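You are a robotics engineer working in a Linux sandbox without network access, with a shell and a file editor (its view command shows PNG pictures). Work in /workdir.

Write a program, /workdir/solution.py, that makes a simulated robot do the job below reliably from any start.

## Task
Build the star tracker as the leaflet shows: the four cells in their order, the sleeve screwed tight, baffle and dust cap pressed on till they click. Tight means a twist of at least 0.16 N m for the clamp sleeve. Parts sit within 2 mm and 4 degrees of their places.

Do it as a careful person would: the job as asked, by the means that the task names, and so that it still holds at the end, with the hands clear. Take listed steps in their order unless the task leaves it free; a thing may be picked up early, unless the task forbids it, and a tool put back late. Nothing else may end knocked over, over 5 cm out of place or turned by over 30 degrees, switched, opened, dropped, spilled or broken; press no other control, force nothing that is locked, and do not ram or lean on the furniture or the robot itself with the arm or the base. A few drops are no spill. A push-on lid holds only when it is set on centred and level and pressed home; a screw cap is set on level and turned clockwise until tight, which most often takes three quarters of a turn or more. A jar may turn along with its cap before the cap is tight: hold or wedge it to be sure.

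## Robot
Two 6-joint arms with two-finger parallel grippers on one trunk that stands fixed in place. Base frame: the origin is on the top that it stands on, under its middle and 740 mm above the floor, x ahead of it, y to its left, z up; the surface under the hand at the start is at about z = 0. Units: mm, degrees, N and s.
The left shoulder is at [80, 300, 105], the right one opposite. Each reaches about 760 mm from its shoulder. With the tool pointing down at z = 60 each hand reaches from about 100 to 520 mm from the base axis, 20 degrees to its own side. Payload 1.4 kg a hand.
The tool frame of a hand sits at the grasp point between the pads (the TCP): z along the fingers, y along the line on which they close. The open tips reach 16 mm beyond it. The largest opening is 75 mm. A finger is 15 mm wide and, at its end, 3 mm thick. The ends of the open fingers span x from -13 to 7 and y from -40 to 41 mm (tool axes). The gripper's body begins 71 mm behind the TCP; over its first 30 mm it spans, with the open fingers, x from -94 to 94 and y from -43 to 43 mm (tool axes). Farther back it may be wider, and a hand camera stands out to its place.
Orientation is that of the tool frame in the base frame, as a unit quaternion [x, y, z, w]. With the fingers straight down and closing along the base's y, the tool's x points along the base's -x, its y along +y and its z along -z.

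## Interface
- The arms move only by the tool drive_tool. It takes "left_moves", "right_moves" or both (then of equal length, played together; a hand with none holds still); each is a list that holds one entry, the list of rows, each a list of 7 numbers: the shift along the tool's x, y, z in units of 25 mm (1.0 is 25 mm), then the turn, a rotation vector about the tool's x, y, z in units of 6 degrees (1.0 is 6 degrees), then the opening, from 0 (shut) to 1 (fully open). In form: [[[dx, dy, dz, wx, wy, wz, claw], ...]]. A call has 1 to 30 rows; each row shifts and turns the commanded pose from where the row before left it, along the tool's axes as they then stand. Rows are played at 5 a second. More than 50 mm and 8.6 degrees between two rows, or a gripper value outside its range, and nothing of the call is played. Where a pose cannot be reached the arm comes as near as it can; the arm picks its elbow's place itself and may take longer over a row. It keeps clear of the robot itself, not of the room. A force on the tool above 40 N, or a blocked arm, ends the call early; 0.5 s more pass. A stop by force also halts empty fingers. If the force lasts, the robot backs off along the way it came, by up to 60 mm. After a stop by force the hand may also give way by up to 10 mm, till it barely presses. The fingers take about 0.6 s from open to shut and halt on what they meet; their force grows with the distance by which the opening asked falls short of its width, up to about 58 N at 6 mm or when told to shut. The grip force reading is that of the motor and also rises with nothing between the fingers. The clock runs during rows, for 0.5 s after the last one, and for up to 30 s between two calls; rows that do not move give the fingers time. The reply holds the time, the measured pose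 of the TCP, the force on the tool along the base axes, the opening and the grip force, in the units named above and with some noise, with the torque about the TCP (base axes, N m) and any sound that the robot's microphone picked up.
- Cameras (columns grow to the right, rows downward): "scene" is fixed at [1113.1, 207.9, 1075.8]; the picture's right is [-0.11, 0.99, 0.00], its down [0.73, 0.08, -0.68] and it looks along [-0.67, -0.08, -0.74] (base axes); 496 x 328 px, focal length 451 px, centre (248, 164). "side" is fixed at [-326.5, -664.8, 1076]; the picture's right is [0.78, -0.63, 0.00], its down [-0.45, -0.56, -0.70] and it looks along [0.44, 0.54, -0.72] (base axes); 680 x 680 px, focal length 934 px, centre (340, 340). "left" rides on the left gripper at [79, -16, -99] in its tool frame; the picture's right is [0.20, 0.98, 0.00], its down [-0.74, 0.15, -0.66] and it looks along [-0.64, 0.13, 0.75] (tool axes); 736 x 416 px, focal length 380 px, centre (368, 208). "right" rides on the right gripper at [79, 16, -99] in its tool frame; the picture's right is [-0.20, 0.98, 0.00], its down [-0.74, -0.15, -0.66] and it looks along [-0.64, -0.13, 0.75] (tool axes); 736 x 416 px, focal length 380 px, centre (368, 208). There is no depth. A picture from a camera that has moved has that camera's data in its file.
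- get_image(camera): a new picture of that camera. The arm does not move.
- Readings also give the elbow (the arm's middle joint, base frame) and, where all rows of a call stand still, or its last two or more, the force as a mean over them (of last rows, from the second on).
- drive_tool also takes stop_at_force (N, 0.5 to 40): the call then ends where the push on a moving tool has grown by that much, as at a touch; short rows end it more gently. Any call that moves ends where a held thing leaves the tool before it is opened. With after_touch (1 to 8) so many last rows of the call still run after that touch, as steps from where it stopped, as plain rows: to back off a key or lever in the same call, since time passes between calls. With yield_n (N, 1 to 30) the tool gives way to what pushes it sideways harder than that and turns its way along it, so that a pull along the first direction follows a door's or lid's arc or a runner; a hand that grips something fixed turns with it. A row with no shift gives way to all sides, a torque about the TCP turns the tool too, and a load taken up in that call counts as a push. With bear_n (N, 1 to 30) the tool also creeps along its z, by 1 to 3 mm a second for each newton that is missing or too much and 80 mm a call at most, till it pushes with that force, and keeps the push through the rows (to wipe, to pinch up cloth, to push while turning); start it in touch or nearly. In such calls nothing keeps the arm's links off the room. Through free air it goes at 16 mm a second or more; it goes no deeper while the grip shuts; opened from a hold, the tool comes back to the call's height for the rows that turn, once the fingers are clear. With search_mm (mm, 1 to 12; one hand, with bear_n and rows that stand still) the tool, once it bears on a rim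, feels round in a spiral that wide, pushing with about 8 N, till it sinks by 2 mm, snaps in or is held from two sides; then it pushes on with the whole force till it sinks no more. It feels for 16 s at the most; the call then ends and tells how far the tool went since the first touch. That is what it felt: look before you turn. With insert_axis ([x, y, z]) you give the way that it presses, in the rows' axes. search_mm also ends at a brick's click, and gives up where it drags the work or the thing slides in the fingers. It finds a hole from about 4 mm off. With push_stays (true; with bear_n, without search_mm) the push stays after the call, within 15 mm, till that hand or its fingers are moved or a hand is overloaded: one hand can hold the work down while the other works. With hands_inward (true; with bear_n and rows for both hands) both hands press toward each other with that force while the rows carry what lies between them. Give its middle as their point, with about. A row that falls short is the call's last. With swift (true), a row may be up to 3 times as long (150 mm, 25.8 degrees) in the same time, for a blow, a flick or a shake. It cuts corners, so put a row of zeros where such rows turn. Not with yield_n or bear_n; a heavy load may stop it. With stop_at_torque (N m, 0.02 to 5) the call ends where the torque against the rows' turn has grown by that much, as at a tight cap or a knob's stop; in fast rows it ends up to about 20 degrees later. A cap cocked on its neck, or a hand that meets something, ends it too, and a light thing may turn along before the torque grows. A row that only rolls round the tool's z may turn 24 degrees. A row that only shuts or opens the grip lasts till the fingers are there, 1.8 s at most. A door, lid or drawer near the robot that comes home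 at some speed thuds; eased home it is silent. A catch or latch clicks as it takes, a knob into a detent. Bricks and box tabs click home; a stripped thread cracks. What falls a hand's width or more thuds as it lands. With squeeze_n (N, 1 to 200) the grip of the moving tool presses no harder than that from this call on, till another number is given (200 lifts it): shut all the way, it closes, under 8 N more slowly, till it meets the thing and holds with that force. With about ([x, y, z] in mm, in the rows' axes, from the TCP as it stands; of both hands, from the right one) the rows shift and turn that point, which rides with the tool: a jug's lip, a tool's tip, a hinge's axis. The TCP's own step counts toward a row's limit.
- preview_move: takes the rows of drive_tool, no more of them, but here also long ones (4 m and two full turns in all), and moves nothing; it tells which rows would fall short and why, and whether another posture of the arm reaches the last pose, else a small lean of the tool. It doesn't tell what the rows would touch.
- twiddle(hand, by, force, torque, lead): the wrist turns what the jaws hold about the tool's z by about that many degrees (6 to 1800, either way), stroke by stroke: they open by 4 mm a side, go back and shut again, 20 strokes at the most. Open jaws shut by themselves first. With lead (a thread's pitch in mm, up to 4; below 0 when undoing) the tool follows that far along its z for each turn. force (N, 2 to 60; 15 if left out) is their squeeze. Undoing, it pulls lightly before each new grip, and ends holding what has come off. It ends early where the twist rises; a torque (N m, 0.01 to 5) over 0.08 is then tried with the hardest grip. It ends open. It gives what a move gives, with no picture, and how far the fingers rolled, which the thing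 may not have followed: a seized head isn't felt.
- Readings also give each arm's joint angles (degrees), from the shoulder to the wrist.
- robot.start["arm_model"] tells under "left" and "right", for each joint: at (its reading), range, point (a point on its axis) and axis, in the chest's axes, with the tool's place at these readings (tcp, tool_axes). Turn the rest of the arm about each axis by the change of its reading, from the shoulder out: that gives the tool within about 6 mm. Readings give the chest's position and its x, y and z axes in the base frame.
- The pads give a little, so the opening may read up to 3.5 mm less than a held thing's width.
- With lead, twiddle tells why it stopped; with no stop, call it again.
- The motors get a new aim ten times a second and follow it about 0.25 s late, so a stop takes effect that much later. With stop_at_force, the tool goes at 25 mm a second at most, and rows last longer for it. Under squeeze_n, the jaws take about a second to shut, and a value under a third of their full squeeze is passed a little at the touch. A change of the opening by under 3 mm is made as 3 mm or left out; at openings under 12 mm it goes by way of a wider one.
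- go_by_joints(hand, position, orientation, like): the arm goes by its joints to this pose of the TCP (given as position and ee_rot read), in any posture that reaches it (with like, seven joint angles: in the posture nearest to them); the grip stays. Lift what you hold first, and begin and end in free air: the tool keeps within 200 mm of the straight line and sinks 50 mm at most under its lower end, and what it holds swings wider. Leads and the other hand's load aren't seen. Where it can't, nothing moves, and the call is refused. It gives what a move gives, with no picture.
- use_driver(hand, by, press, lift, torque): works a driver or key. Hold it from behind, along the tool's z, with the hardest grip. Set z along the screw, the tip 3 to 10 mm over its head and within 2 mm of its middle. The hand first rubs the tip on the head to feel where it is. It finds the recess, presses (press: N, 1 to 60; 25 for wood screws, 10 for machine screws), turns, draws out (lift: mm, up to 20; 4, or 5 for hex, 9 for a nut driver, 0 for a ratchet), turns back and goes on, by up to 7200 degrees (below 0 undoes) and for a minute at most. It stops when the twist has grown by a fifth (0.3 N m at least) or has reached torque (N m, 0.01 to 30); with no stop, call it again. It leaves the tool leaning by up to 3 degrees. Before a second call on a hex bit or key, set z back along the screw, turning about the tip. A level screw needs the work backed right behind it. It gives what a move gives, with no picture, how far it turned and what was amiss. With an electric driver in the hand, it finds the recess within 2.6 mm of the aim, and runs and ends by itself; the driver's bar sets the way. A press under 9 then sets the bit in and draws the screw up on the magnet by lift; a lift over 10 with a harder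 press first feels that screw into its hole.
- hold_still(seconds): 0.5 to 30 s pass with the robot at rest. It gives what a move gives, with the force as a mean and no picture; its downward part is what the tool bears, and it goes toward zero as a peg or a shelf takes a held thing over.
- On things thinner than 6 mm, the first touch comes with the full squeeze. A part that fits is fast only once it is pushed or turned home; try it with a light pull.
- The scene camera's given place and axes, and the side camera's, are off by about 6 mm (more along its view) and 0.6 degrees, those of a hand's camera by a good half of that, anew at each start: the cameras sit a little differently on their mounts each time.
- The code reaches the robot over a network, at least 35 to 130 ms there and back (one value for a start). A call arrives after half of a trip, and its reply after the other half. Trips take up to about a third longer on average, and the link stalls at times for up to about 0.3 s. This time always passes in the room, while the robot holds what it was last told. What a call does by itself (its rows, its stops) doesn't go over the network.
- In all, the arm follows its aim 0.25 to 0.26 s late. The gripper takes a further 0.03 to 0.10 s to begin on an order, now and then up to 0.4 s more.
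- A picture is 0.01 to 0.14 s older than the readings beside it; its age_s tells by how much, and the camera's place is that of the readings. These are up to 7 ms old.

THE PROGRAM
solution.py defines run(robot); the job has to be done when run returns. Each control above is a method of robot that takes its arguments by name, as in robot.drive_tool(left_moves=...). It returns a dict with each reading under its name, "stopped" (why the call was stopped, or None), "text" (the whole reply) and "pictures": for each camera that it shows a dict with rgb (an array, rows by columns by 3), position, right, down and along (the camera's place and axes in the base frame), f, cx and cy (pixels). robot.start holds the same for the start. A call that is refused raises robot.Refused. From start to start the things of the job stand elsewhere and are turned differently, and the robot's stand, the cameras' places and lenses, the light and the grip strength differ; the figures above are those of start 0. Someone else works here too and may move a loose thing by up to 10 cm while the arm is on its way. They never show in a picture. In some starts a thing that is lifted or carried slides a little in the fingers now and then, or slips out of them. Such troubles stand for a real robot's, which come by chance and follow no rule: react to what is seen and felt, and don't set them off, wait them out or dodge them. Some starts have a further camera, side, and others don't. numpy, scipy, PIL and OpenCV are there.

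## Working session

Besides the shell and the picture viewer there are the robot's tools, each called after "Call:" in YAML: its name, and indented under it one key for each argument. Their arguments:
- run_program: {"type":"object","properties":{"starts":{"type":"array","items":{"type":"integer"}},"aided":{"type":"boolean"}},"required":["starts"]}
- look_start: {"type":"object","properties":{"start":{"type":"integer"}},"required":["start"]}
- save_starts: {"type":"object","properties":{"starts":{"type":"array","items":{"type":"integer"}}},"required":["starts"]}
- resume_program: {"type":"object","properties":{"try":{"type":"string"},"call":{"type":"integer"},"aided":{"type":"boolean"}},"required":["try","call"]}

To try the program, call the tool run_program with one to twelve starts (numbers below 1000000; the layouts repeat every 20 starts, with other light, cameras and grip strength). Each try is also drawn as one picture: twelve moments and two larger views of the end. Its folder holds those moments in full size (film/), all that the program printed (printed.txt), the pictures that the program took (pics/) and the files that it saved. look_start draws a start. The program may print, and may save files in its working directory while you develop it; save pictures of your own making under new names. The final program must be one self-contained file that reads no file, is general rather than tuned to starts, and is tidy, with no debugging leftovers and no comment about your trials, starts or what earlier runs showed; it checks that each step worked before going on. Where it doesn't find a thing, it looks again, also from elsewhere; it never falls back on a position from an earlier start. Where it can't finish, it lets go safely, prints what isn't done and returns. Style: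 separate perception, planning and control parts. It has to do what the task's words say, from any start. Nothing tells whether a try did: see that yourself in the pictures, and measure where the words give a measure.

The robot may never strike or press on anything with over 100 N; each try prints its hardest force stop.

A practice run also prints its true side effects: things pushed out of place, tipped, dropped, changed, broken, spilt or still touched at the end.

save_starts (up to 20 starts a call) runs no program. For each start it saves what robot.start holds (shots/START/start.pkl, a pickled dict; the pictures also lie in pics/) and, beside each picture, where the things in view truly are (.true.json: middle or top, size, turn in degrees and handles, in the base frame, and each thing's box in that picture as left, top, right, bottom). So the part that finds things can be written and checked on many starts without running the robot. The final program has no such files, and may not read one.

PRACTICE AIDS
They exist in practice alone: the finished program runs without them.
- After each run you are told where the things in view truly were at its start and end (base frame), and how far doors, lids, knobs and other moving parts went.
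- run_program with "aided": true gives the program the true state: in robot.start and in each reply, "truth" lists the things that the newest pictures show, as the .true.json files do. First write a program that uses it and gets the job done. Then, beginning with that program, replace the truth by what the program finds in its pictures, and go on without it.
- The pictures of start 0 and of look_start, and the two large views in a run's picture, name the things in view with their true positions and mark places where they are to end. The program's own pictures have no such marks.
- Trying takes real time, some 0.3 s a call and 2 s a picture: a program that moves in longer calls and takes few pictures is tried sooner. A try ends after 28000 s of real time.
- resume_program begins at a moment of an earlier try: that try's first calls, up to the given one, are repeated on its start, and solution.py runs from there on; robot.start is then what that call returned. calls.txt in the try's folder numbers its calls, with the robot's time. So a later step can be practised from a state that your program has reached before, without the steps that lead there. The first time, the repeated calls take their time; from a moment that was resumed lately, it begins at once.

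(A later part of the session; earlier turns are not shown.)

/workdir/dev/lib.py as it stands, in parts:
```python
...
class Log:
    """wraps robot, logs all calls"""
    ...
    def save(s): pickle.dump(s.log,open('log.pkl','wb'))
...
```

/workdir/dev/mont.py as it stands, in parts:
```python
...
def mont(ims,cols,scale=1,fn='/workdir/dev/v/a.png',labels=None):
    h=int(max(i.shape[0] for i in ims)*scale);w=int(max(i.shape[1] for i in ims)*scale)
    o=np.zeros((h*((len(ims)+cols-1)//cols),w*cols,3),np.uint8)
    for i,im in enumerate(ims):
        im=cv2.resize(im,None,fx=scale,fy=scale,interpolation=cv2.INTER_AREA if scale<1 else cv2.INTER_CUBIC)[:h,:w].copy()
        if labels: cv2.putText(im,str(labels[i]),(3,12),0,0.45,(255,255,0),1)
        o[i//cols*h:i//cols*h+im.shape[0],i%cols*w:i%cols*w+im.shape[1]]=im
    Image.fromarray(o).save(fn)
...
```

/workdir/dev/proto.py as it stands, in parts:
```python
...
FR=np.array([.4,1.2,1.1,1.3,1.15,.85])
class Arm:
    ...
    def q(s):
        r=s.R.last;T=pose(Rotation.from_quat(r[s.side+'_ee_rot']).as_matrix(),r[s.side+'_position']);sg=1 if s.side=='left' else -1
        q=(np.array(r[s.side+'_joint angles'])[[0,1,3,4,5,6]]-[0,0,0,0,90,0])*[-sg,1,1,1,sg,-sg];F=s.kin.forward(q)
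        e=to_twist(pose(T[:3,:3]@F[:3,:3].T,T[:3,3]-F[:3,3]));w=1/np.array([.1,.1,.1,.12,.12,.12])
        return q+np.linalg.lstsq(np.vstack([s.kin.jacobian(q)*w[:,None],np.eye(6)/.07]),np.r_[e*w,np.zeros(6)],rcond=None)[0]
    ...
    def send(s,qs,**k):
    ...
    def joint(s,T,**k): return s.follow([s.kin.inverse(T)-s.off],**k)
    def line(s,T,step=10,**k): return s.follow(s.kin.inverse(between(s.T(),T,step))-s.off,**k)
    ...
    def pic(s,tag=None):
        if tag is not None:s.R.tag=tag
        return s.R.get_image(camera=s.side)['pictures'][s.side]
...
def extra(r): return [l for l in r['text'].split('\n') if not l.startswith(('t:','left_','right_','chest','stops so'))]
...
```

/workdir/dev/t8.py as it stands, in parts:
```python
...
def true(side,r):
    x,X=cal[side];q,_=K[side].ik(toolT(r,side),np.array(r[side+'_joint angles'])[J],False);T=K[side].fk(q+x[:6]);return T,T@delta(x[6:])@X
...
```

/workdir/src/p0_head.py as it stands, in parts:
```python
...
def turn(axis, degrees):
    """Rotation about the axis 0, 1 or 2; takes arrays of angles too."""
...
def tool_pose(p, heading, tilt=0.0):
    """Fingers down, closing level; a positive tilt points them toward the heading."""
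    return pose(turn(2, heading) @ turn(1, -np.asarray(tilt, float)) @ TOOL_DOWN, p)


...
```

```bash
cd /workdir; cat runs/018_start8/out.txt | cut -c1-250
```

```text
resync [0.25, -0.15, -0.22, -0.84, -1.04, -0.35] 517.7 None []
resync [0.02, 0.01, -0.01, -0.01, 0.01, 0.01] 523.9 None []
baffle at right p[ 341.7 -121.6   38.8] F[2.8, 2.3, 0.9] M[0.04, 0.07, 0.01] gap 57.3 gf 39.0 | [343.0, -122.0, 28.0] tilt 0 yaw -145.0 z[0.0, 56.0]
held right p[ 343.  -120.5  193.5] F[-4.6, -1.4, -4.8] M[-0.01, -0.1, 0.01] gap 56.6 gf 35.9 | [341.0, -122.0, 183.0] tilt 3 yaw -140.0 z[154.0, 213.0]
near right p[279.   20.8 192.9] F[-2.8, -5.7, -4.2] M[0.12, 0.01, 0.07] gap 56.6 gf 36.1 | [280.0, 21.0, 181.0] tilt 2 yaw -117.0 z[152.0, 210.0]
hover right p[279.5  19.5 176.7] F[3.3, 3.4, 0.8] M[-0.02, 0.09, 0.03] gap 56.6 gf 36.0 | [281.0, 20.0, 164.0] tilt 2 yaw -116.0 z[135.0, 193.0]
hover right p[278.6  19.7 177.9] F[3.2, 4.7, 1.6] M[-0.04, 0.08, 0.05] gap 56.6 gf 36.8 | [280.0, 20.0, 165.0] tilt 2 yaw -117.0 z[136.0, 194.0]
hover right p[278.6  19.7 177.9] F[3.2, 4.7, 1.6] M[-0.04, 0.08, 0.05] gap 56.6 gf 36.8 | [280.0, 20.0, 165.0] tilt 2 yaw -117.0 z[136.0, 194.0]
down5 right p[280.7  23.  174.7] F[3.3, 5.2, 2.9] M[-0.07, 0.07, 0.04] gap 56.6 gf 36.9 | [282.0, 23.0, 161.0] tilt 3 yaw -117.0 z[132.0, 191.0]
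[]
down10 right p[280.5  21.4 171.2] F[2.9, 5.4, 3.4] M[-0.06, 0.07, 0.05] gap 56.6 gf 36.3 | [281.0, 22.0, 159.0] tilt 3 yaw -117.0 z[129.0, 189.0]
[]
down14 right p[280.   21.1 170.8] F[2.1, 4.2, 5.9] M[-0.01, 0.06, 0.01] gap 56.6 gf 36.7 | [281.0, 22.0, 159.0] tilt 4 yaw -117.0 z[129.0, 189.0]
[]
4 dq [ 0.  -0.1  0.2 -0.1 -0.1 -0. ] lag [ 0.1  0.4  1.9  0.5 -0.9  0.5] []
down14 right p[280.   20.7 170.3] F[0.8, 1.9, 6.5] M[0.07, 0.05, 0.03] gap 56.6 gf 35.8 | [281.0, 22.0, 159.0] tilt 4 yaw -117.0 z[129.0, 189.0]
8 dq [-0.  -0.2  0.5 -0.3 -0.1 -0.1] lag [ 0.1  1.6  2.5  1.7 -1.   0.6] []
down14 right p[280.1  20.4 169.8] F[2.6, 2.2, 10.3] M[0.11, 0.06, 0.05] gap 56.6 gf 36.3 | [281.0, 22.0, 159.0] tilt 4 yaw -117.0 z[128.0, 189.0]
12 dq [ 0.  -0.1  0.5 -0.3 -0.2 -0.1] lag [ 0.1  2.5  3.2  2.6 -1.   0.6] []
down14 right p[280.   20.1 168.9] F[2.7, 1.7, 14.6] M[0.26, 0.06, 0.01] gap 56.6 gf 36.4 | [281.0, 22.0, 159.0] tilt 5 yaw -117.0 z[128.0, 189.0]
16 dq [ 0.  -0.2  0.9 -0.  -0.4 -0. ] lag [ 0.1  3.7  3.7  3.3 -0.9  0.5] []
down14 right p[279.   17.9 167.4] F[-0.9, 0.0, 13.3] M[0.24, -0.19, 0.0] gap 56.6 gf 36.4 | [280.0, 20.0, 158.0] tilt 9 yaw -116.0 z[125.0, 190.0]
20 dq [ 0.  -0.4  1.6 -0.1 -0.5  0.1] lag [ 0.1  4.9  3.8  4.1 -0.9  0.3] []
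down14 right p[277.8  16.  165.2] F[0.8, 0.8, 19.9] M[0.01, 0.03, 0.02] gap 56.6 gf 35.4 | [279.0, 19.0, 157.0] tilt 11 yaw -116.0 z[123.0, 190.0]
24 dq [ 0.1 -0.3  1.7  0.1 -0.6  0.1] lag [-0.   5.8  4.5  4.6 -0.9  0.3] []
down14 right p[277.1  15.4 164.2] F[-0.6, -1.3, 20.9] M[0.05, -0.03, 0.03] gap 56.6 gf 35.4 | [279.0, 19.0, 157.0] tilt 11 yaw -116.0 z[123.0, 190.0]
28 dq [ 0.3  0.2  1.9  0.2 -0.7  0.2] lag [-0.2  6.2  5.1  5.1 -0.9  0.2] []
down14 right p[276.   15.1 159.3] F[0.5, -0.7, 23.8] M[0.17, 0.0, 0.03] gap 56.6 gf 35.1 | [279.0, 19.0, 157.0] tilt 11 yaw -116.0 z[123.0, 190.0]
32 dq [ 0.1  0.4  1.9  0.3 -0.7  0.4] lag [-0.   7.1  5.9  5.2 -0.9 -0. ] []
down14 right p[276.6  14.8 158.7] F[0.3, -1.6, 26.7] M[0.17, 0.01, 0.01] gap 56.6 gf 34.6 | [279.0, 19.0, 157.0] tilt 11 yaw -116.0 z[123.0, 191.0]
after right p[270.    5.9 207.5] F[0.8, -1.3, -2.6] M[0.08, -0.02, 0.0] gap 74.9 gf 0.1 | [279.0, 19.0, 157.0] tilt 11 yaw -116.0 z[123.0, 191.0]
cap at left p[253.8 371.3  18.7] F[-1.4, -0.1, 3.6] M[0.04, 0.11, 0.02] gap 56.6 gf 37.7 | [256.0, 366.0, 12.0] tilt 0 yaw -11.0 z[0.0, 23.0]
held left p[254.9 370.5 219.5] F[-2.6, -1.6, -3.2] M[0.08, -0.04, 0.03] gap 56.6 gf 37.7 | [255.0, 366.0, 212.0] tilt 1 yaw -11.0 z[200.0, 224.0]
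near left p[278.6  18.5 223.3] F[-2.0, 2.3, -4.2] M[0.04, 0.09, -0.03] gap 56.6 gf 37.9 | [276.0, 20.0, 216.0] tilt 1 yaw -83.0 z[204.0, 228.0]
hover left p[283.4  18.7 202.2] F[2.5, -3.6, 1.8] M[0.05, 0.04, -0.04] gap 56.6 gf 38.1 | [281.0, 20.0, 194.0] tilt 2 yaw -82.0 z[182.0, 207.0]
hover left p[282.   19.1 202.2] F[2.1, -2.4, 0.6] M[0.01, 0.14, -0.01] gap 56.6 gf 37.6 | [279.0, 21.0, 194.0] tilt 2 yaw -81.0 z[182.0, 206.0]
hover left p[283.3  18.6 204.7] F[1.7, -1.8, 2.0] M[0.03, 0.08, -0.08] gap 56.6 gf 37.5 | [281.0, 20.0, 197.0] tilt 2 yaw -82.0 z[184.0, 210.0]
down5 left p[283.6  18.5 198.9] F[-0.5, 0.6, 2.2] M[0.03, 0.1, -0.08] gap 56.6 gf 37.1 | [281.0, 20.0, 192.0] tilt 2 yaw -81.0 z[179.0, 205.0]
[]
down10 left p[285.2  14.3 198.5] F[0.5, -0.8, 8.6] M[0.06, 0.14, -0.05] gap 56.6 gf 38.3 | [283.0, 16.0, 192.0] tilt 3 yaw -81.0 z[179.0, 205.0]
[]
4 dq [ 0.   0.   0.2 -0.1 -0.1  0. ] lag [-0.   2.1  2.3  0.7  1.  -0.3] []
down10 left p[285.1  14.6 197.5] F[-0.3, -0.8, 10.8] M[0.02, 0.06, -0.01] gap 56.6 gf 37.6 | [283.0, 16.0, 191.0] tilt 2 yaw -81.0 z[178.0, 204.0]
8 dq [ 0.1  0.1  0.4  0.  -0.1  0.1] lag [-0.1  3.   3.   2.   1.  -0.3] []
down10 left p[284.9  15.4 196.2] F[-0.7, 0.2, 12.9] M[-0.04, 0.0, -0.05] gap 56.6 gf 37.6 | [282.0, 16.0, 191.0] tilt 2 yaw -81.0 z[178.0, 204.0]
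12 dq [ 0.1  0.1  0.4  0.1 -0.2  0. ] lag [-0.1  3.9  3.9  3.2  1.1 -0.3] []
down10 left p[284.8  15.6 195.6] F[-1.7, 0.4, 18.0] M[-0.14, 0.01, -0.01] gap 56.6 gf 38.1 | [282.0, 16.0, 191.0] tilt 3 yaw -81.0 z[177.0, 204.0]
16 dq [ 0.   0.1  1.   0.1 -0.2  0. ] lag [ 0.   5.   4.1  4.5  1.1 -0.2] []
down10 left p[283.   16.7 192.9] F[0.2, 0.0, 21.3] M[-0.07, 0.14, -0.01] gap 56.6 gf 38.4 | [281.0, 17.0, 190.0] tilt 4 yaw -81.0 z[176.0, 204.0]
20 dq [-0.   0.6  1.   0.4 -0.2  0. ] lag [ 0.1  5.4  4.9  5.4  1.2 -0.2] []
down10 left p[282.4  16.7 189.5] F[-0.2, 1.8, 22.1] M[-0.17, 0.1, -0.05] gap 56.6 gf 37.0 | [281.0, 17.0, 190.0] tilt 4 yaw -81.0 z[176.0, 204.0]
24 dq [ 0.1  0.7  1.1  0.5 -0.3  0. ] lag [-0.   6.3  5.7  6.1  1.3 -0.2] []
down10 left p[282.3  17.4 188.3] F[-0.8, 0.0, 26.4] M[-0.17, 0.18, -0.01] gap 56.6 gf 38.5 | [281.0, 17.0, 190.0] tilt 4 yaw -81.0 z[175.0, 204.0]
28 dq [ 0.2  0.7  1.5  0.6 -0.1 -0.6] lag [-0.1  7.2  6.1  7.1  1.1  0.4] ["left joints allow a turn about the tool's z of: [120.0, -120.0]"]
down10 left p[282.1  19.1 186. ] F[-0.2, -0.6, 27.6] M[-0.09, 0.18, 0.07] gap 56.6 gf 34.2 | [281.0, 19.0, 189.0] tilt 6 yaw -80.0 z[173.0, 205.0]
32 dq [ 0.   1.4  2.1  0.4 -0.1 -0.2] lag [0.  7.5 6.3 8.1 1.1 0.1] []
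down10 left p[281.4  19.  179.3] F[0.6, -0.5, 30.2] M[0.0, 0.1, -0.01] gap 56.6 gf 34.0 | [281.0, 19.0, 189.0] tilt 6 yaw -79.0 z[173.0, 204.0]
after left p[272.   31.3 230.4] F[0.1, -0.2, -1.2] M[-0.11, -0.05, -0.04] gap 74.5 gf 0.1 | [283.0, 16.0, 190.0] tilt 29 yaw -90.0 z[160.0, 220.0]
```

```bash
cd /workdir; python3 - <<'E'
import pickle
for run in('018','017','014','012','009'):
  log=pickle.load(open(f'runs/{run}_start8/log.pkl','rb'))
  for i,(n,k,r) in enumerate(log):
    e=[l for l in r['text'].split('\n') if not l.startswith(('t:','left_','right_','chest','stops so')) and 'allow' not in l]
    if e and n!='get_image' and i:print(run,i,r.get('tag'),e,[x for x in r if not x.startswith(('left','right','chest'))])
E
python3 dev/mont.py 018 "[1,2,6,10,11,13,14,18,21,22]" 2 1
```

```text
018 77 down10 ['heard: snap'] ['stopped', 'text', 't', 'heard', 'truth', 'pictures', 'tag']
017 19 top ['stopped in row 3 (right hand): the held thing left the tool; the commanded pose is now the measured one'] ['stopped', 'text', 't', 'stopped in row 3 (right hand)', 'truth', 'pictures', 'tag']
014 69 grip ['fingers rolled: 111.0', 'strokes: 5'] ['stopped', 'text', 't', 'fingers rolled', 'strokes', 'truth', 'pictures', 'tag']
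014 71 tw ['fingers rolled: 34.0', 'strokes: 3', 'stopped: the arm has no room for the strokes'] ['stopped', 'text', 't', 'fingers rolled', 'strokes', 'truth', 'pictures', 'tag']
```

View /workdir/dev/v/a.png

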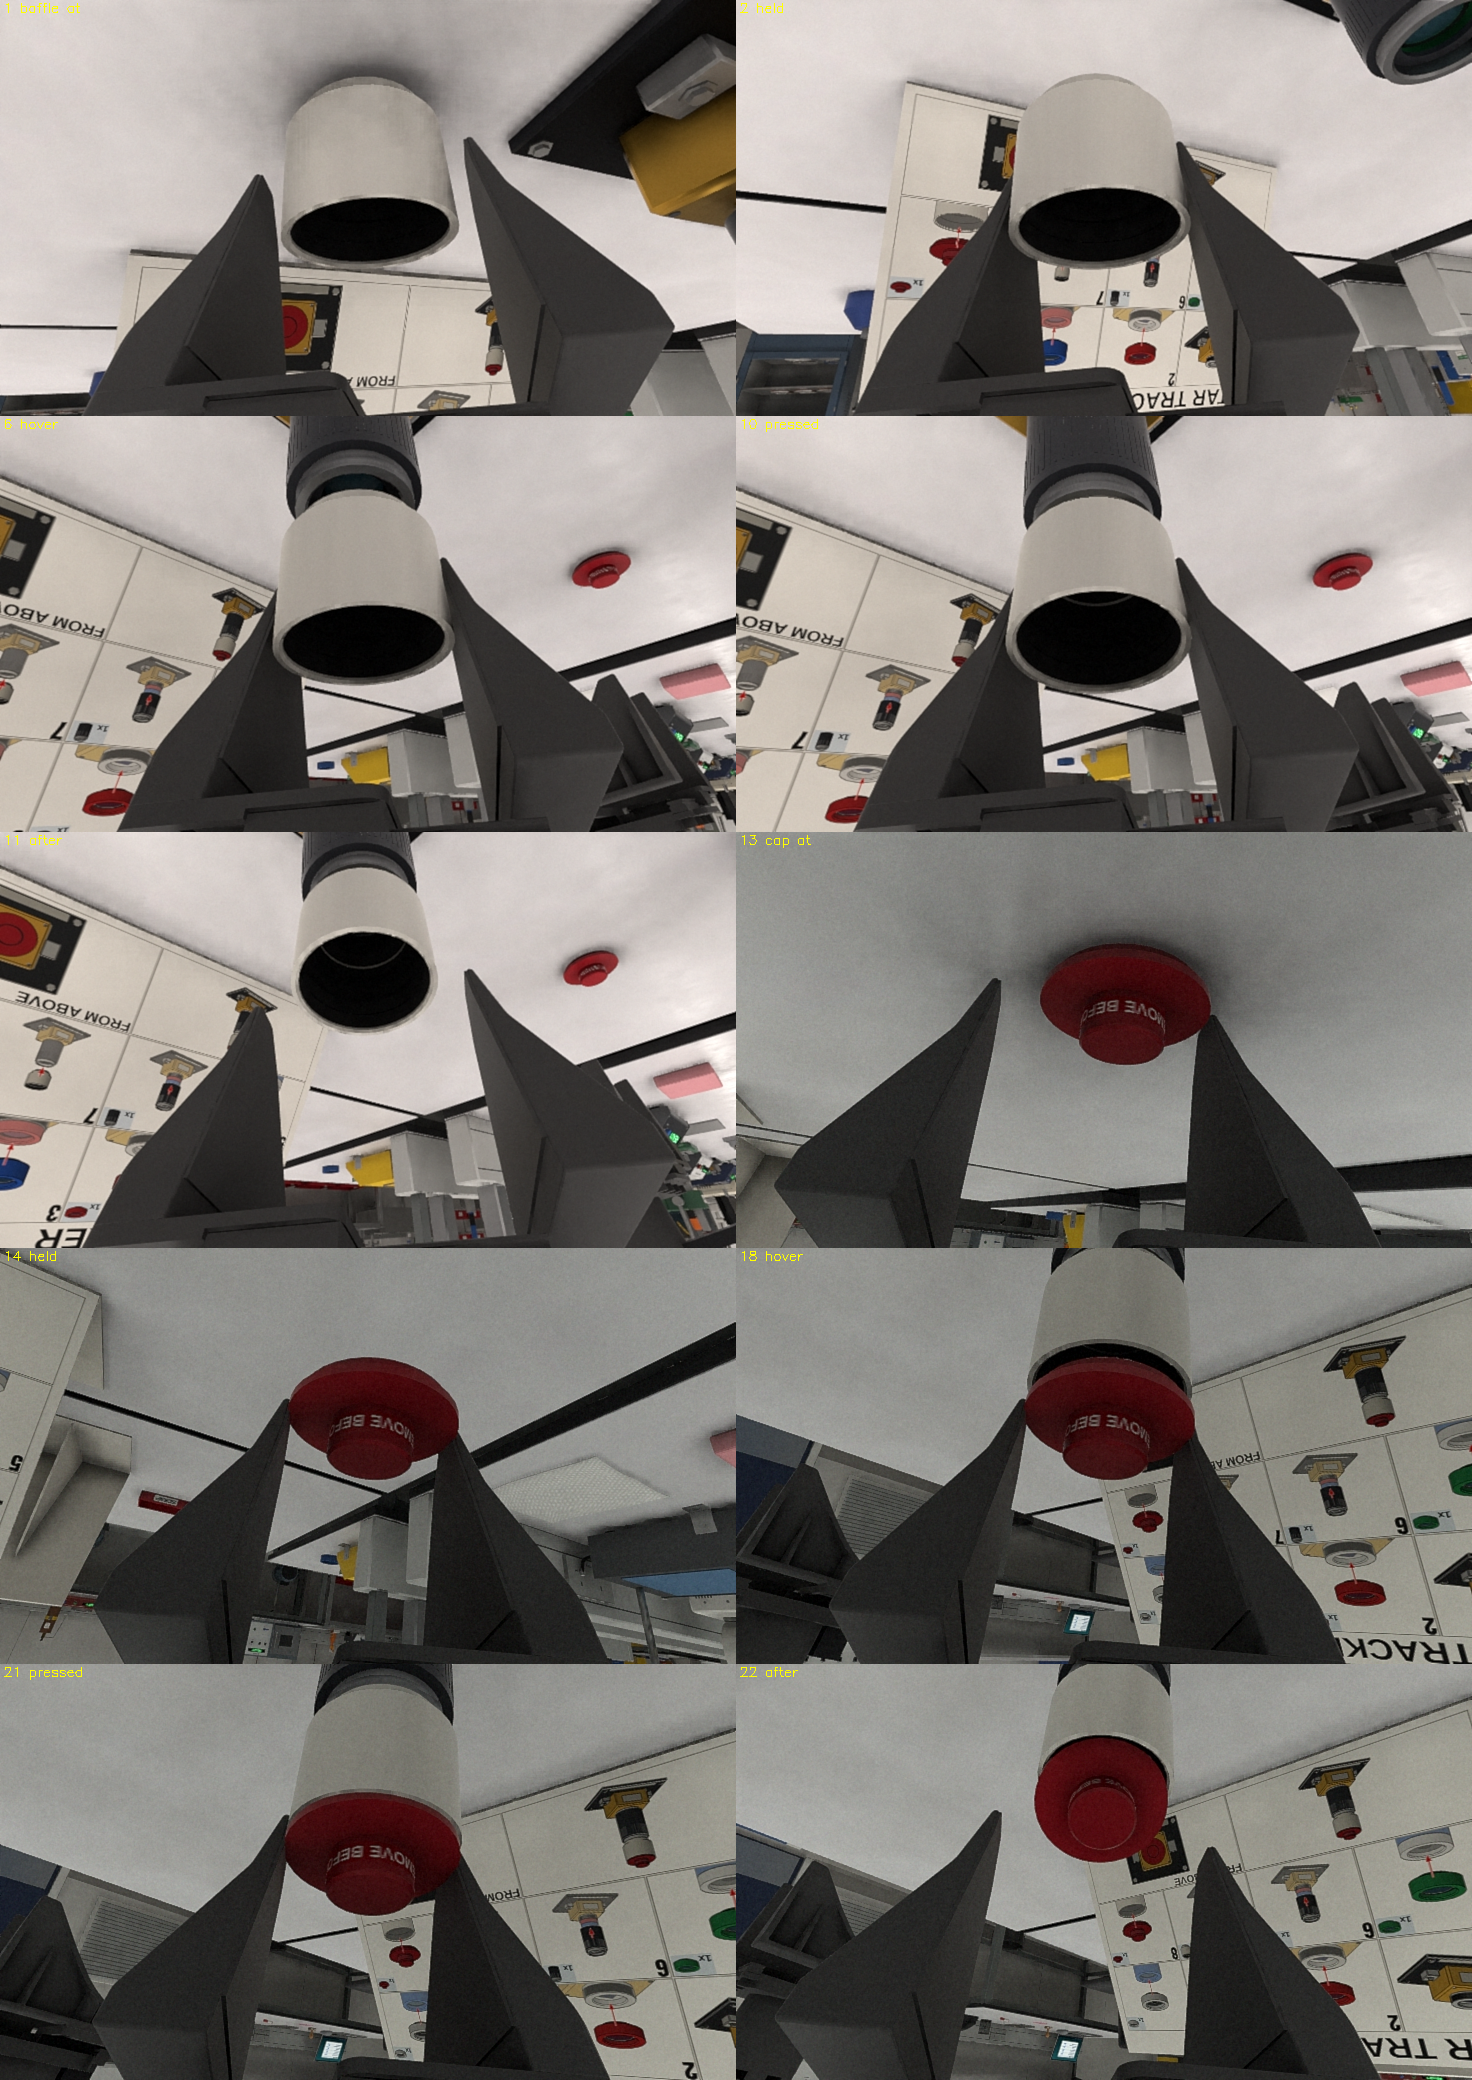

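```bash
cd /workdir
cat > solution.py <<'E'
import sys;sys.path.insert(0,'/workdir/dev')
from proto import *
def run(robot):
    sys.stdout=open('out.txt','w',buffering=1)
    R=Log(robot);rng=np.random.default_rng(1);D=[]
    try:
        for side,r,z,tilt in(('right',250,130,15),('right',380,160,30),('left',300,130,15)):
            A=Arm(R,side) if not D or side!=A.side else A;A.off*=0
            A.joint(tool_pose(A.kin.foot+[r,0,z],0,tilt));c=A.q()
            for i in range(70):
                q0=A.q();c0=A.cmd.copy();want=c+rng.normal(0,1,6)*rng.choice([.3,.6,1.5]);d=want-q0
                cmd=np.where(rng.random(6)<.85,q0+d+np.sign(d)*FR,c0);n=rng.choice([1,3,6])
                A.send([cmd]*n);D.append((side,r,n,q0,c0,cmd,A.q()))
    finally: pickle.dump(D,open('D.pkl','wb'))
E
```

```text
(no output)
```

Call:
run_program:
  starts: [28,48]
  aided: true

```text
start 28: the program ran to its end; ended at 289 s after 213 calls; force stops 0; side effects: none; picture: runs/019_start28/film.png
truly, at the start (base frame, mm): filter cell middle [157.0, -86.0, 9.0], turned -26.0 degrees; thick lens cell middle [305.0, 164.0, 13.0], turned 146.0 degrees; aperture cell middle [67.0, 104.0, 8.0], turned 106.0 degrees; thin lens cell middle [227.0, 153.0, 10.0], turned 166.0 degrees; clamp sleeve middle [437.0, -13.0, 28.0], turned 167.0 degrees; light baffle middle [342.0, -121.0, 28.0], turned -145.0 degrees; dust cap middle [254.0, 371.0, 12.0], turned -12.0 degrees; leaflet middle [608.0, -14.0, 133.0], turned -91.0 degrees
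truly, at the end (base frame, mm): filter cell middle [157.0, -86.0, 9.0], turned -26.0 degrees; thick lens cell middle [305.0, 164.0, 13.0], turned 146.0 degrees; aperture cell middle [67.0, 104.0, 8.0], turned 106.0 degrees; thin lens cell middle [227.0, 153.0, 10.0], turned 166.0 degrees; clamp sleeve middle [437.0, -13.0, 28.0], turned 167.0 degrees; light baffle middle [342.0, -121.0, 28.0], turned -145.0 degrees; dust cap middle [254.0, 371.0, 12.0], turned -12.0 degrees; leaflet middle [608.0, -14.0, 133.0], turned -91.0 degrees

start 48: the program ran to its end; ended at 282 s after 213 calls; force stops 0; side effects: none; picture: runs/019_start48/film.png
truly, at the start (base frame, mm): filter cell middle [157.0, -86.0, 9.0], turned -26.0 degrees; thick lens cell middle [305.0, 164.0, 13.0], turned 146.0 degrees; aperture cell middle [67.0, 104.0, 8.0], turned 106.0 degrees; thin lens cell middle [227.0, 153.0, 10.0], turned 166.0 degrees; clamp sleeve middle [437.0, -13.0, 28.0], turned 167.0 degrees; light baffle middle [342.0, -121.0, 28.0], turned -145.0 degrees; dust cap middle [254.0, 371.0, 12.0], turned -12.0 degrees; leaflet middle [608.0, -14.0, 133.0], turned -91.0 degrees
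truly, at the end (base frame, mm): filter cell middle [157.0, -86.0, 9.0], turned -26.0 degrees; thick lens cell middle [305.0, 164.0, 13.0], turned 146.0 degrees; aperture cell middle [67.0, 104.0, 8.0], turned 106.0 degrees; thin lens cell middle [227.0, 153.0, 10.0], turned 166.0 degrees; clamp sleeve middle [437.0, -13.0, 28.0], turned 167.0 degrees; light baffle middle [342.0, -121.0, 28.0], turned -145.0 degrees; dust cap middle [254.0, 371.0, 12.0], turned -12.0 degrees; leaflet middle [608.0, -14.0, 133.0], turned -91.0 degrees
```

```bash
cd /workdir; python3 -c "import matplotlib" ; cat > dev/plot.py <<'E'
import numpy as np,cv2
def panel(series,xr,yr,title='',w=320,h=230):
    im=np.full((h,w,3),255,np.uint8);X=lambda x:int((x-xr[0])/(xr[1]-xr[0])*w);Y=lambda y:int(h-(y-yr[0])/(yr[1]-yr[0])*h)
    st=lambda r:10**np.floor(np.log10((r[1]-r[0])/2))
    for x in np.arange(np.ceil(xr[0]/st(xr)),xr[1]/st(xr))*st(xr): cv2.line(im,(X(x),0),(X(x),h),(120,)*3 if abs(x)<1e-9 else (225,)*3)
    for y in np.arange(np.ceil(yr[0]/st(yr)),yr[1]/st(yr))*st(yr): cv2.line(im,(0,Y(y)),(w,Y(y)),(120,)*3 if abs(y)<1e-9 else (225,)*3)
    for (xs,ys),c in zip(series,[(220,0,0),(0,150,0),(0,0,220),(200,150,0),(0,170,170),(170,0,170)]*5):
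        for x,y in zip(xs,ys): cv2.circle(im,(X(x),Y(y)),1,c,-1)
    cv2.putText(im,title,(3,12),0,.4,(0,0,0));cv2.rectangle(im,(0,0),(w-1,h-1),(0,0,0));return im
E
cat > dev/t13.py <<'E'
import sys,pickle;sys.path.insert(0,'/workdir/dev')
from plot import *;from mont import mont
ims=[]
for run in('019_start28','019_start48'):
  D=pickle.load(open(f'/workdir/runs/{run}/D.pkl','rb'))
  for g in range(3):
    d=D[g*70:g*70+70];n=np.array([x[2] for x in d]);q0,c0,c,q=[np.array([x[k] for x in d]) for k in(3,4,5,6)]
    for j in range(6): ims.append(panel([((c-q0)[n==k,j],(c-q)[n==k,j]) for k in(1,3,6)],(-4,4),(-2.5,2.5),f'{run[-2:]} {d[0][:2]} j{j}',260,200))
mont(ims,6)
E
python3 dev/t13.py
```

```text
Traceback (most recent call last):
  File "<string>", line 1, in <module>
    import matplotlib
ModuleNotFoundError: No module named 'matplotlib'
```

View /workdir/dev/v/a.png

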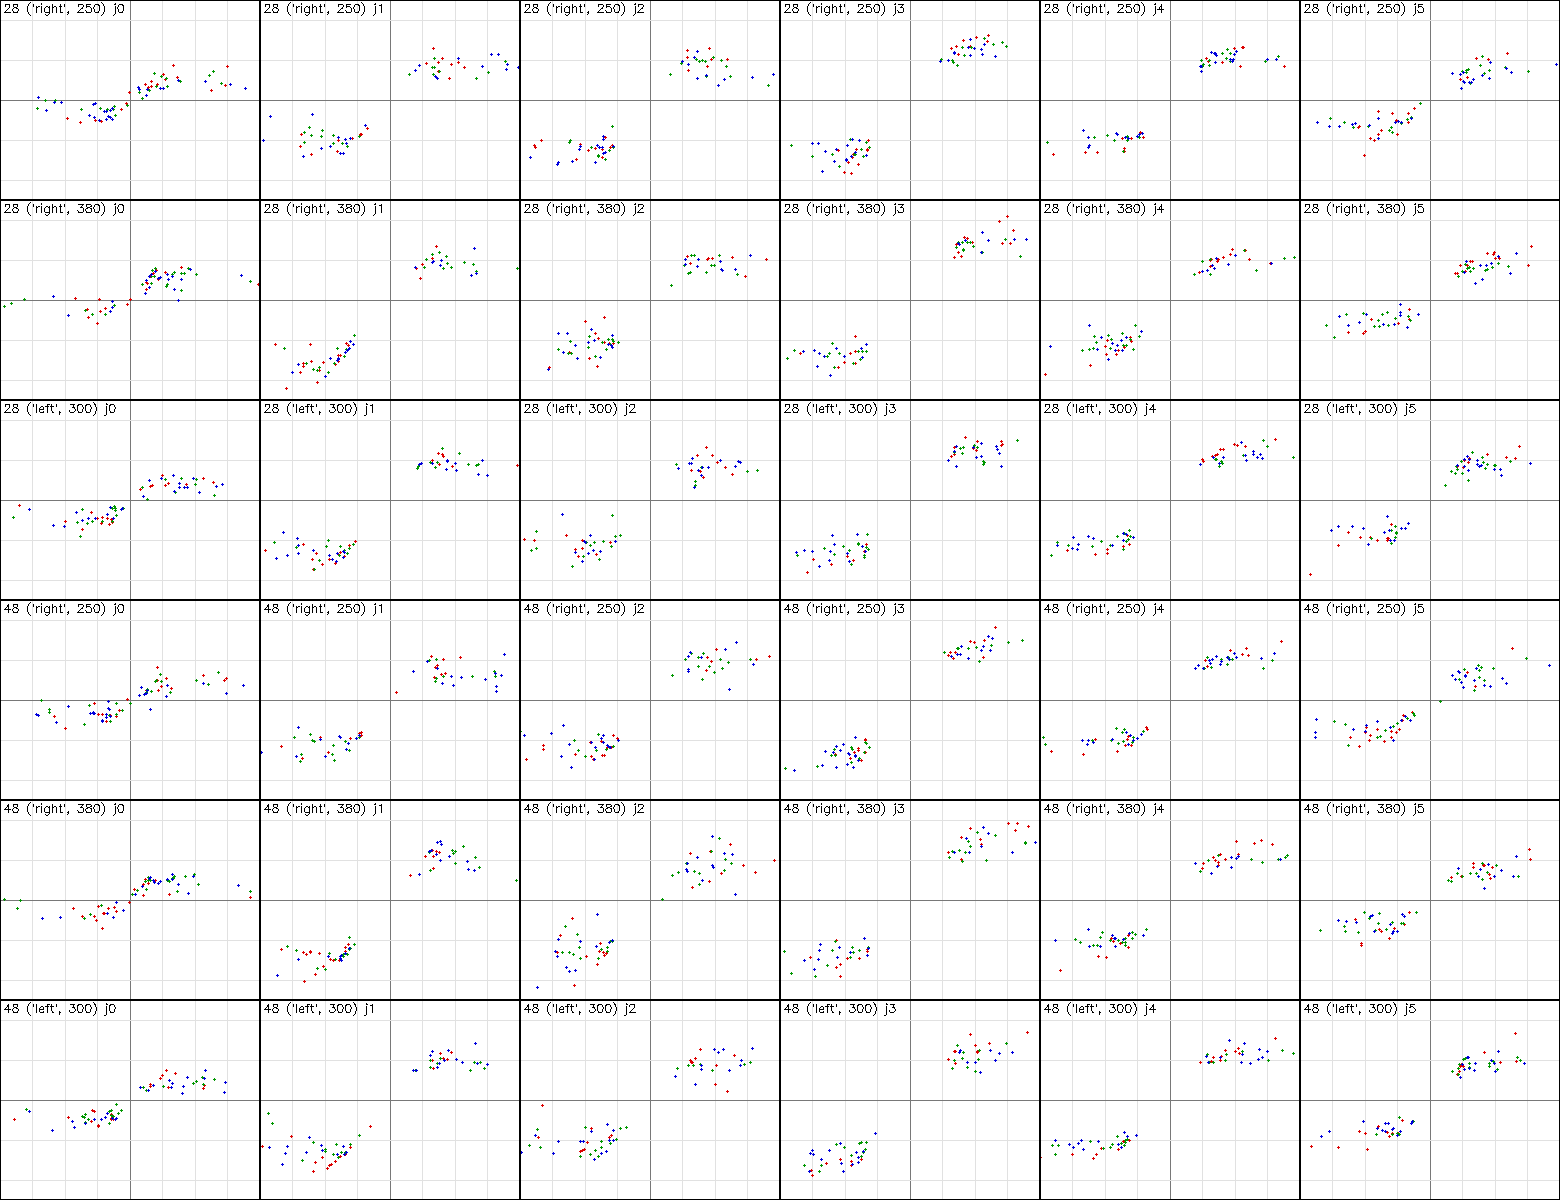

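```bash
cd /workdir; cat > dev/t14.py <<'E'
import sys,json,glob,pickle;sys.path.insert(0,'/workdir/dev')
from plot import *;from mont import mont
A={}
for k in range(20):
    d={}
    for f in glob.glob(f'/workdir/shots/{k}/**/*.true.json',recursive=True):
        j=json.load(open(f))
        for t in (j if isinstance(j,list) else j.get('things',[])): d[t['name']]=t
    A[k]=d
    print(k,' '.join(f"{n.split()[0][:4] if 'clamp' not in n else 'slv'}({t['centre'][0]:.0f},{t['centre'][1]:.0f})" for n,t in sorted(d.items())))
pickle.dump(A,open('/workdir/dev/layouts.pkl','wb'))
names=sorted(A[8]);S=[([-A[k][n]['centre'][1] for k in A if n in A[k]],[A[k][n]['centre'][0] for k in A if n in A[k]]) for n in names]
mont([panel(S,(-600,600),(-50,700),'',1200,750)],1)
E
python3 dev/t14.py; python3 - <<'E'
import sys,pickle;sys.path.insert(0,'/workdir/dev')
from mont import *
ims=[]
for k in range(20):
    s=pickle.load(open(f'/workdir/shots/{k}/start.pkl','rb'));ims.append(s['pictures']['scene']['rgb'])
mont(ims,4,.8,labels=range(20))
E
```

```text
0 aper(404,205) slv(146,56) dust(376,387) filt(162,-239) leaf(595,230) ligh(321,-136) thic(411,64) thin(208,-25)
1 aper(231,219) slv(432,114) dust(316,290) filt(122,-138) leaf(606,-74) ligh(260,55) thic(410,-124) thin(284,-282)
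2 aper(320,243) slv(330,118) dust(164,181) filt(198,-377) leaf(519,-22) ligh(80,-95) thic(334,-50) thin(103,0)
3 aper(391,-129) slv(190,-64) dust(178,80) filt(241,-510) leaf(541,-68) ligh(374,-467) thic(157,-246) thin(344,-262)
4 aper(151,29) slv(244,-76) dust(402,135) filt(287,-300) leaf(593,-273) ligh(383,-35) thic(172,-283) thin(403,-332)
5 aper(413,22) slv(134,-146) dust(220,192) filt(232,66) leaf(598,35) ligh(349,-211) thic(95,33) thin(410,-115)
6 aper(225,1) slv(466,105) dust(165,-121) filt(141,-480) leaf(586,-269) ligh(180,-337) thic(366,-64) thin(376,-287)
7 aper(425,-163) slv(273,-49) dust(222,118) filt(152,-207) leaf(596,-205) ligh(411,-330) thic(392,-14) thin(232,-302)
8 aper(67,104) slv(437,-13) dust(254,371) filt(157,-86) leaf(608,-14) ligh(342,-121) thic(305,164) thin(227,153)
9 aper(206,72) slv(366,-91) dust(64,104) filt(206,-184) leaf(607,-87) ligh(254,-272) thic(306,121) thin(337,-221)
10 aper(346,160) slv(407,-79) dust(327,377) filt(168,-189) leaf(592,28) ligh(370,-193) thic(206,196) thin(163,-39)
11 aper(370,233) slv(436,-81) dust(286,276) filt(279,-311) leaf(618,84) ligh(170,-74) thic(181,163) thin(354,-208)
12 aper(402,264) slv(324,119) dust(352,16) filt(437,-162) leaf(588,-46) ligh(295,-277) thic(103,-141) thin(417,-362)
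13 aper(150,35) slv(368,35) dust(343,251) filt(260,-329) leaf(585,-149) ligh(394,-151) thic(275,83) thin(347,-285)
14 aper(70,88) slv(366,91) dust(408,251) filt(236,-338) leaf(611,-154) ligh(189,-160) thic(154,53) thin(356,-105)
15 aper(363,-90) slv(352,128) dust(245,209) filt(147,-199) leaf(560,-132) ligh(292,-177) thic(91,148) thin(107,-13)
16 aper(222,335) slv(444,-43) dust(425,166) filt(114,-119) leaf(606,-43) ligh(290,-373) thic(292,174) thin(287,-209)
17 aper(165,71) slv(289,215) dust(94,158) filt(230,-251) leaf(550,-87) ligh(359,-132) thic(171,-159) thin(326,40)
18 aper(250,-25) slv(412,60) dust(226,114) filt(403,-400) leaf(583,-146) ligh(419,-252) thic(327,163) thin(381,-76)
19 aper(425,114) slv(444,-22) dust(117,140) filt(329,-349) leaf(608,-271) ligh(156,-237) thic(240,-11) thin(406,-126)
```

View /workdir/dev/v/a.png

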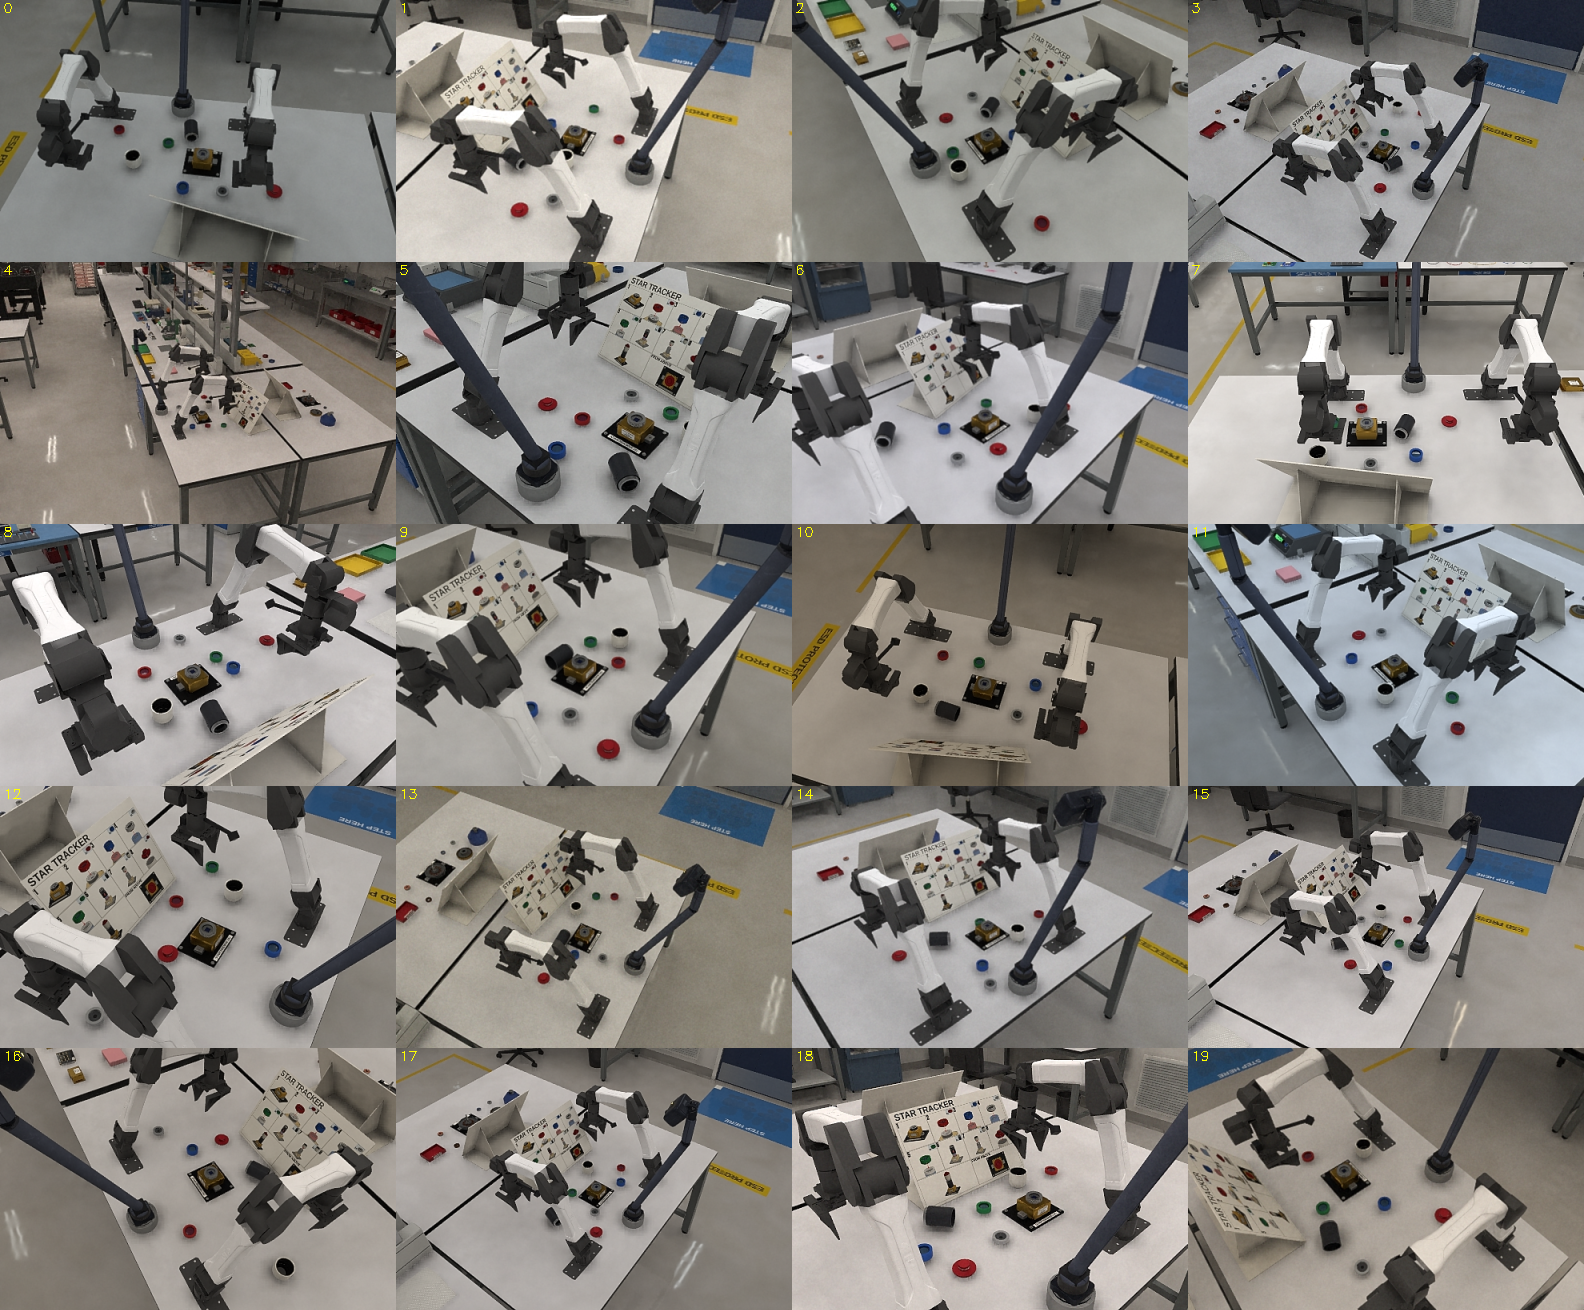

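```bash
cd /workdir; cat > solution.py <<'E'
import sys;sys.path.insert(0,'/workdir/dev')
from proto import *
def run(robot):
    sys.stdout=open('out.txt','w',buffering=1)
    R=Log(robot)
    try:
        arms=[Arm(R,'left'),Arm(R,'right')]
        def P(A,az,r,z,hd,tilt):
            s=1 if A.side=='left' else -1;return tool_pose(A.kin.foot+turn(2,s*az)@[r,0,z],s*hd,tilt)
        for A in arms: A.off*=0;A.joint(P(A,0,210,160,0,10));A.joint(P(A,35,200,160,35,8))
        for A in arms:
            for i,v in enumerate([(40,200,155,-55,3),(15,180,155,15,6),(-30,180,155,-30,6),(-70,180,155,-70,6),(-40,270,190,-60,22)]):
                r=A.joint(P(A,*v));A.pic(f'{A.side} {i}')
                if 'reach' in r['text']:print(A.side,i,extra(r))
            A.joint(P(A,35,200,160,35,8))
    finally: R.save()
E
```

```text
(no output)
```

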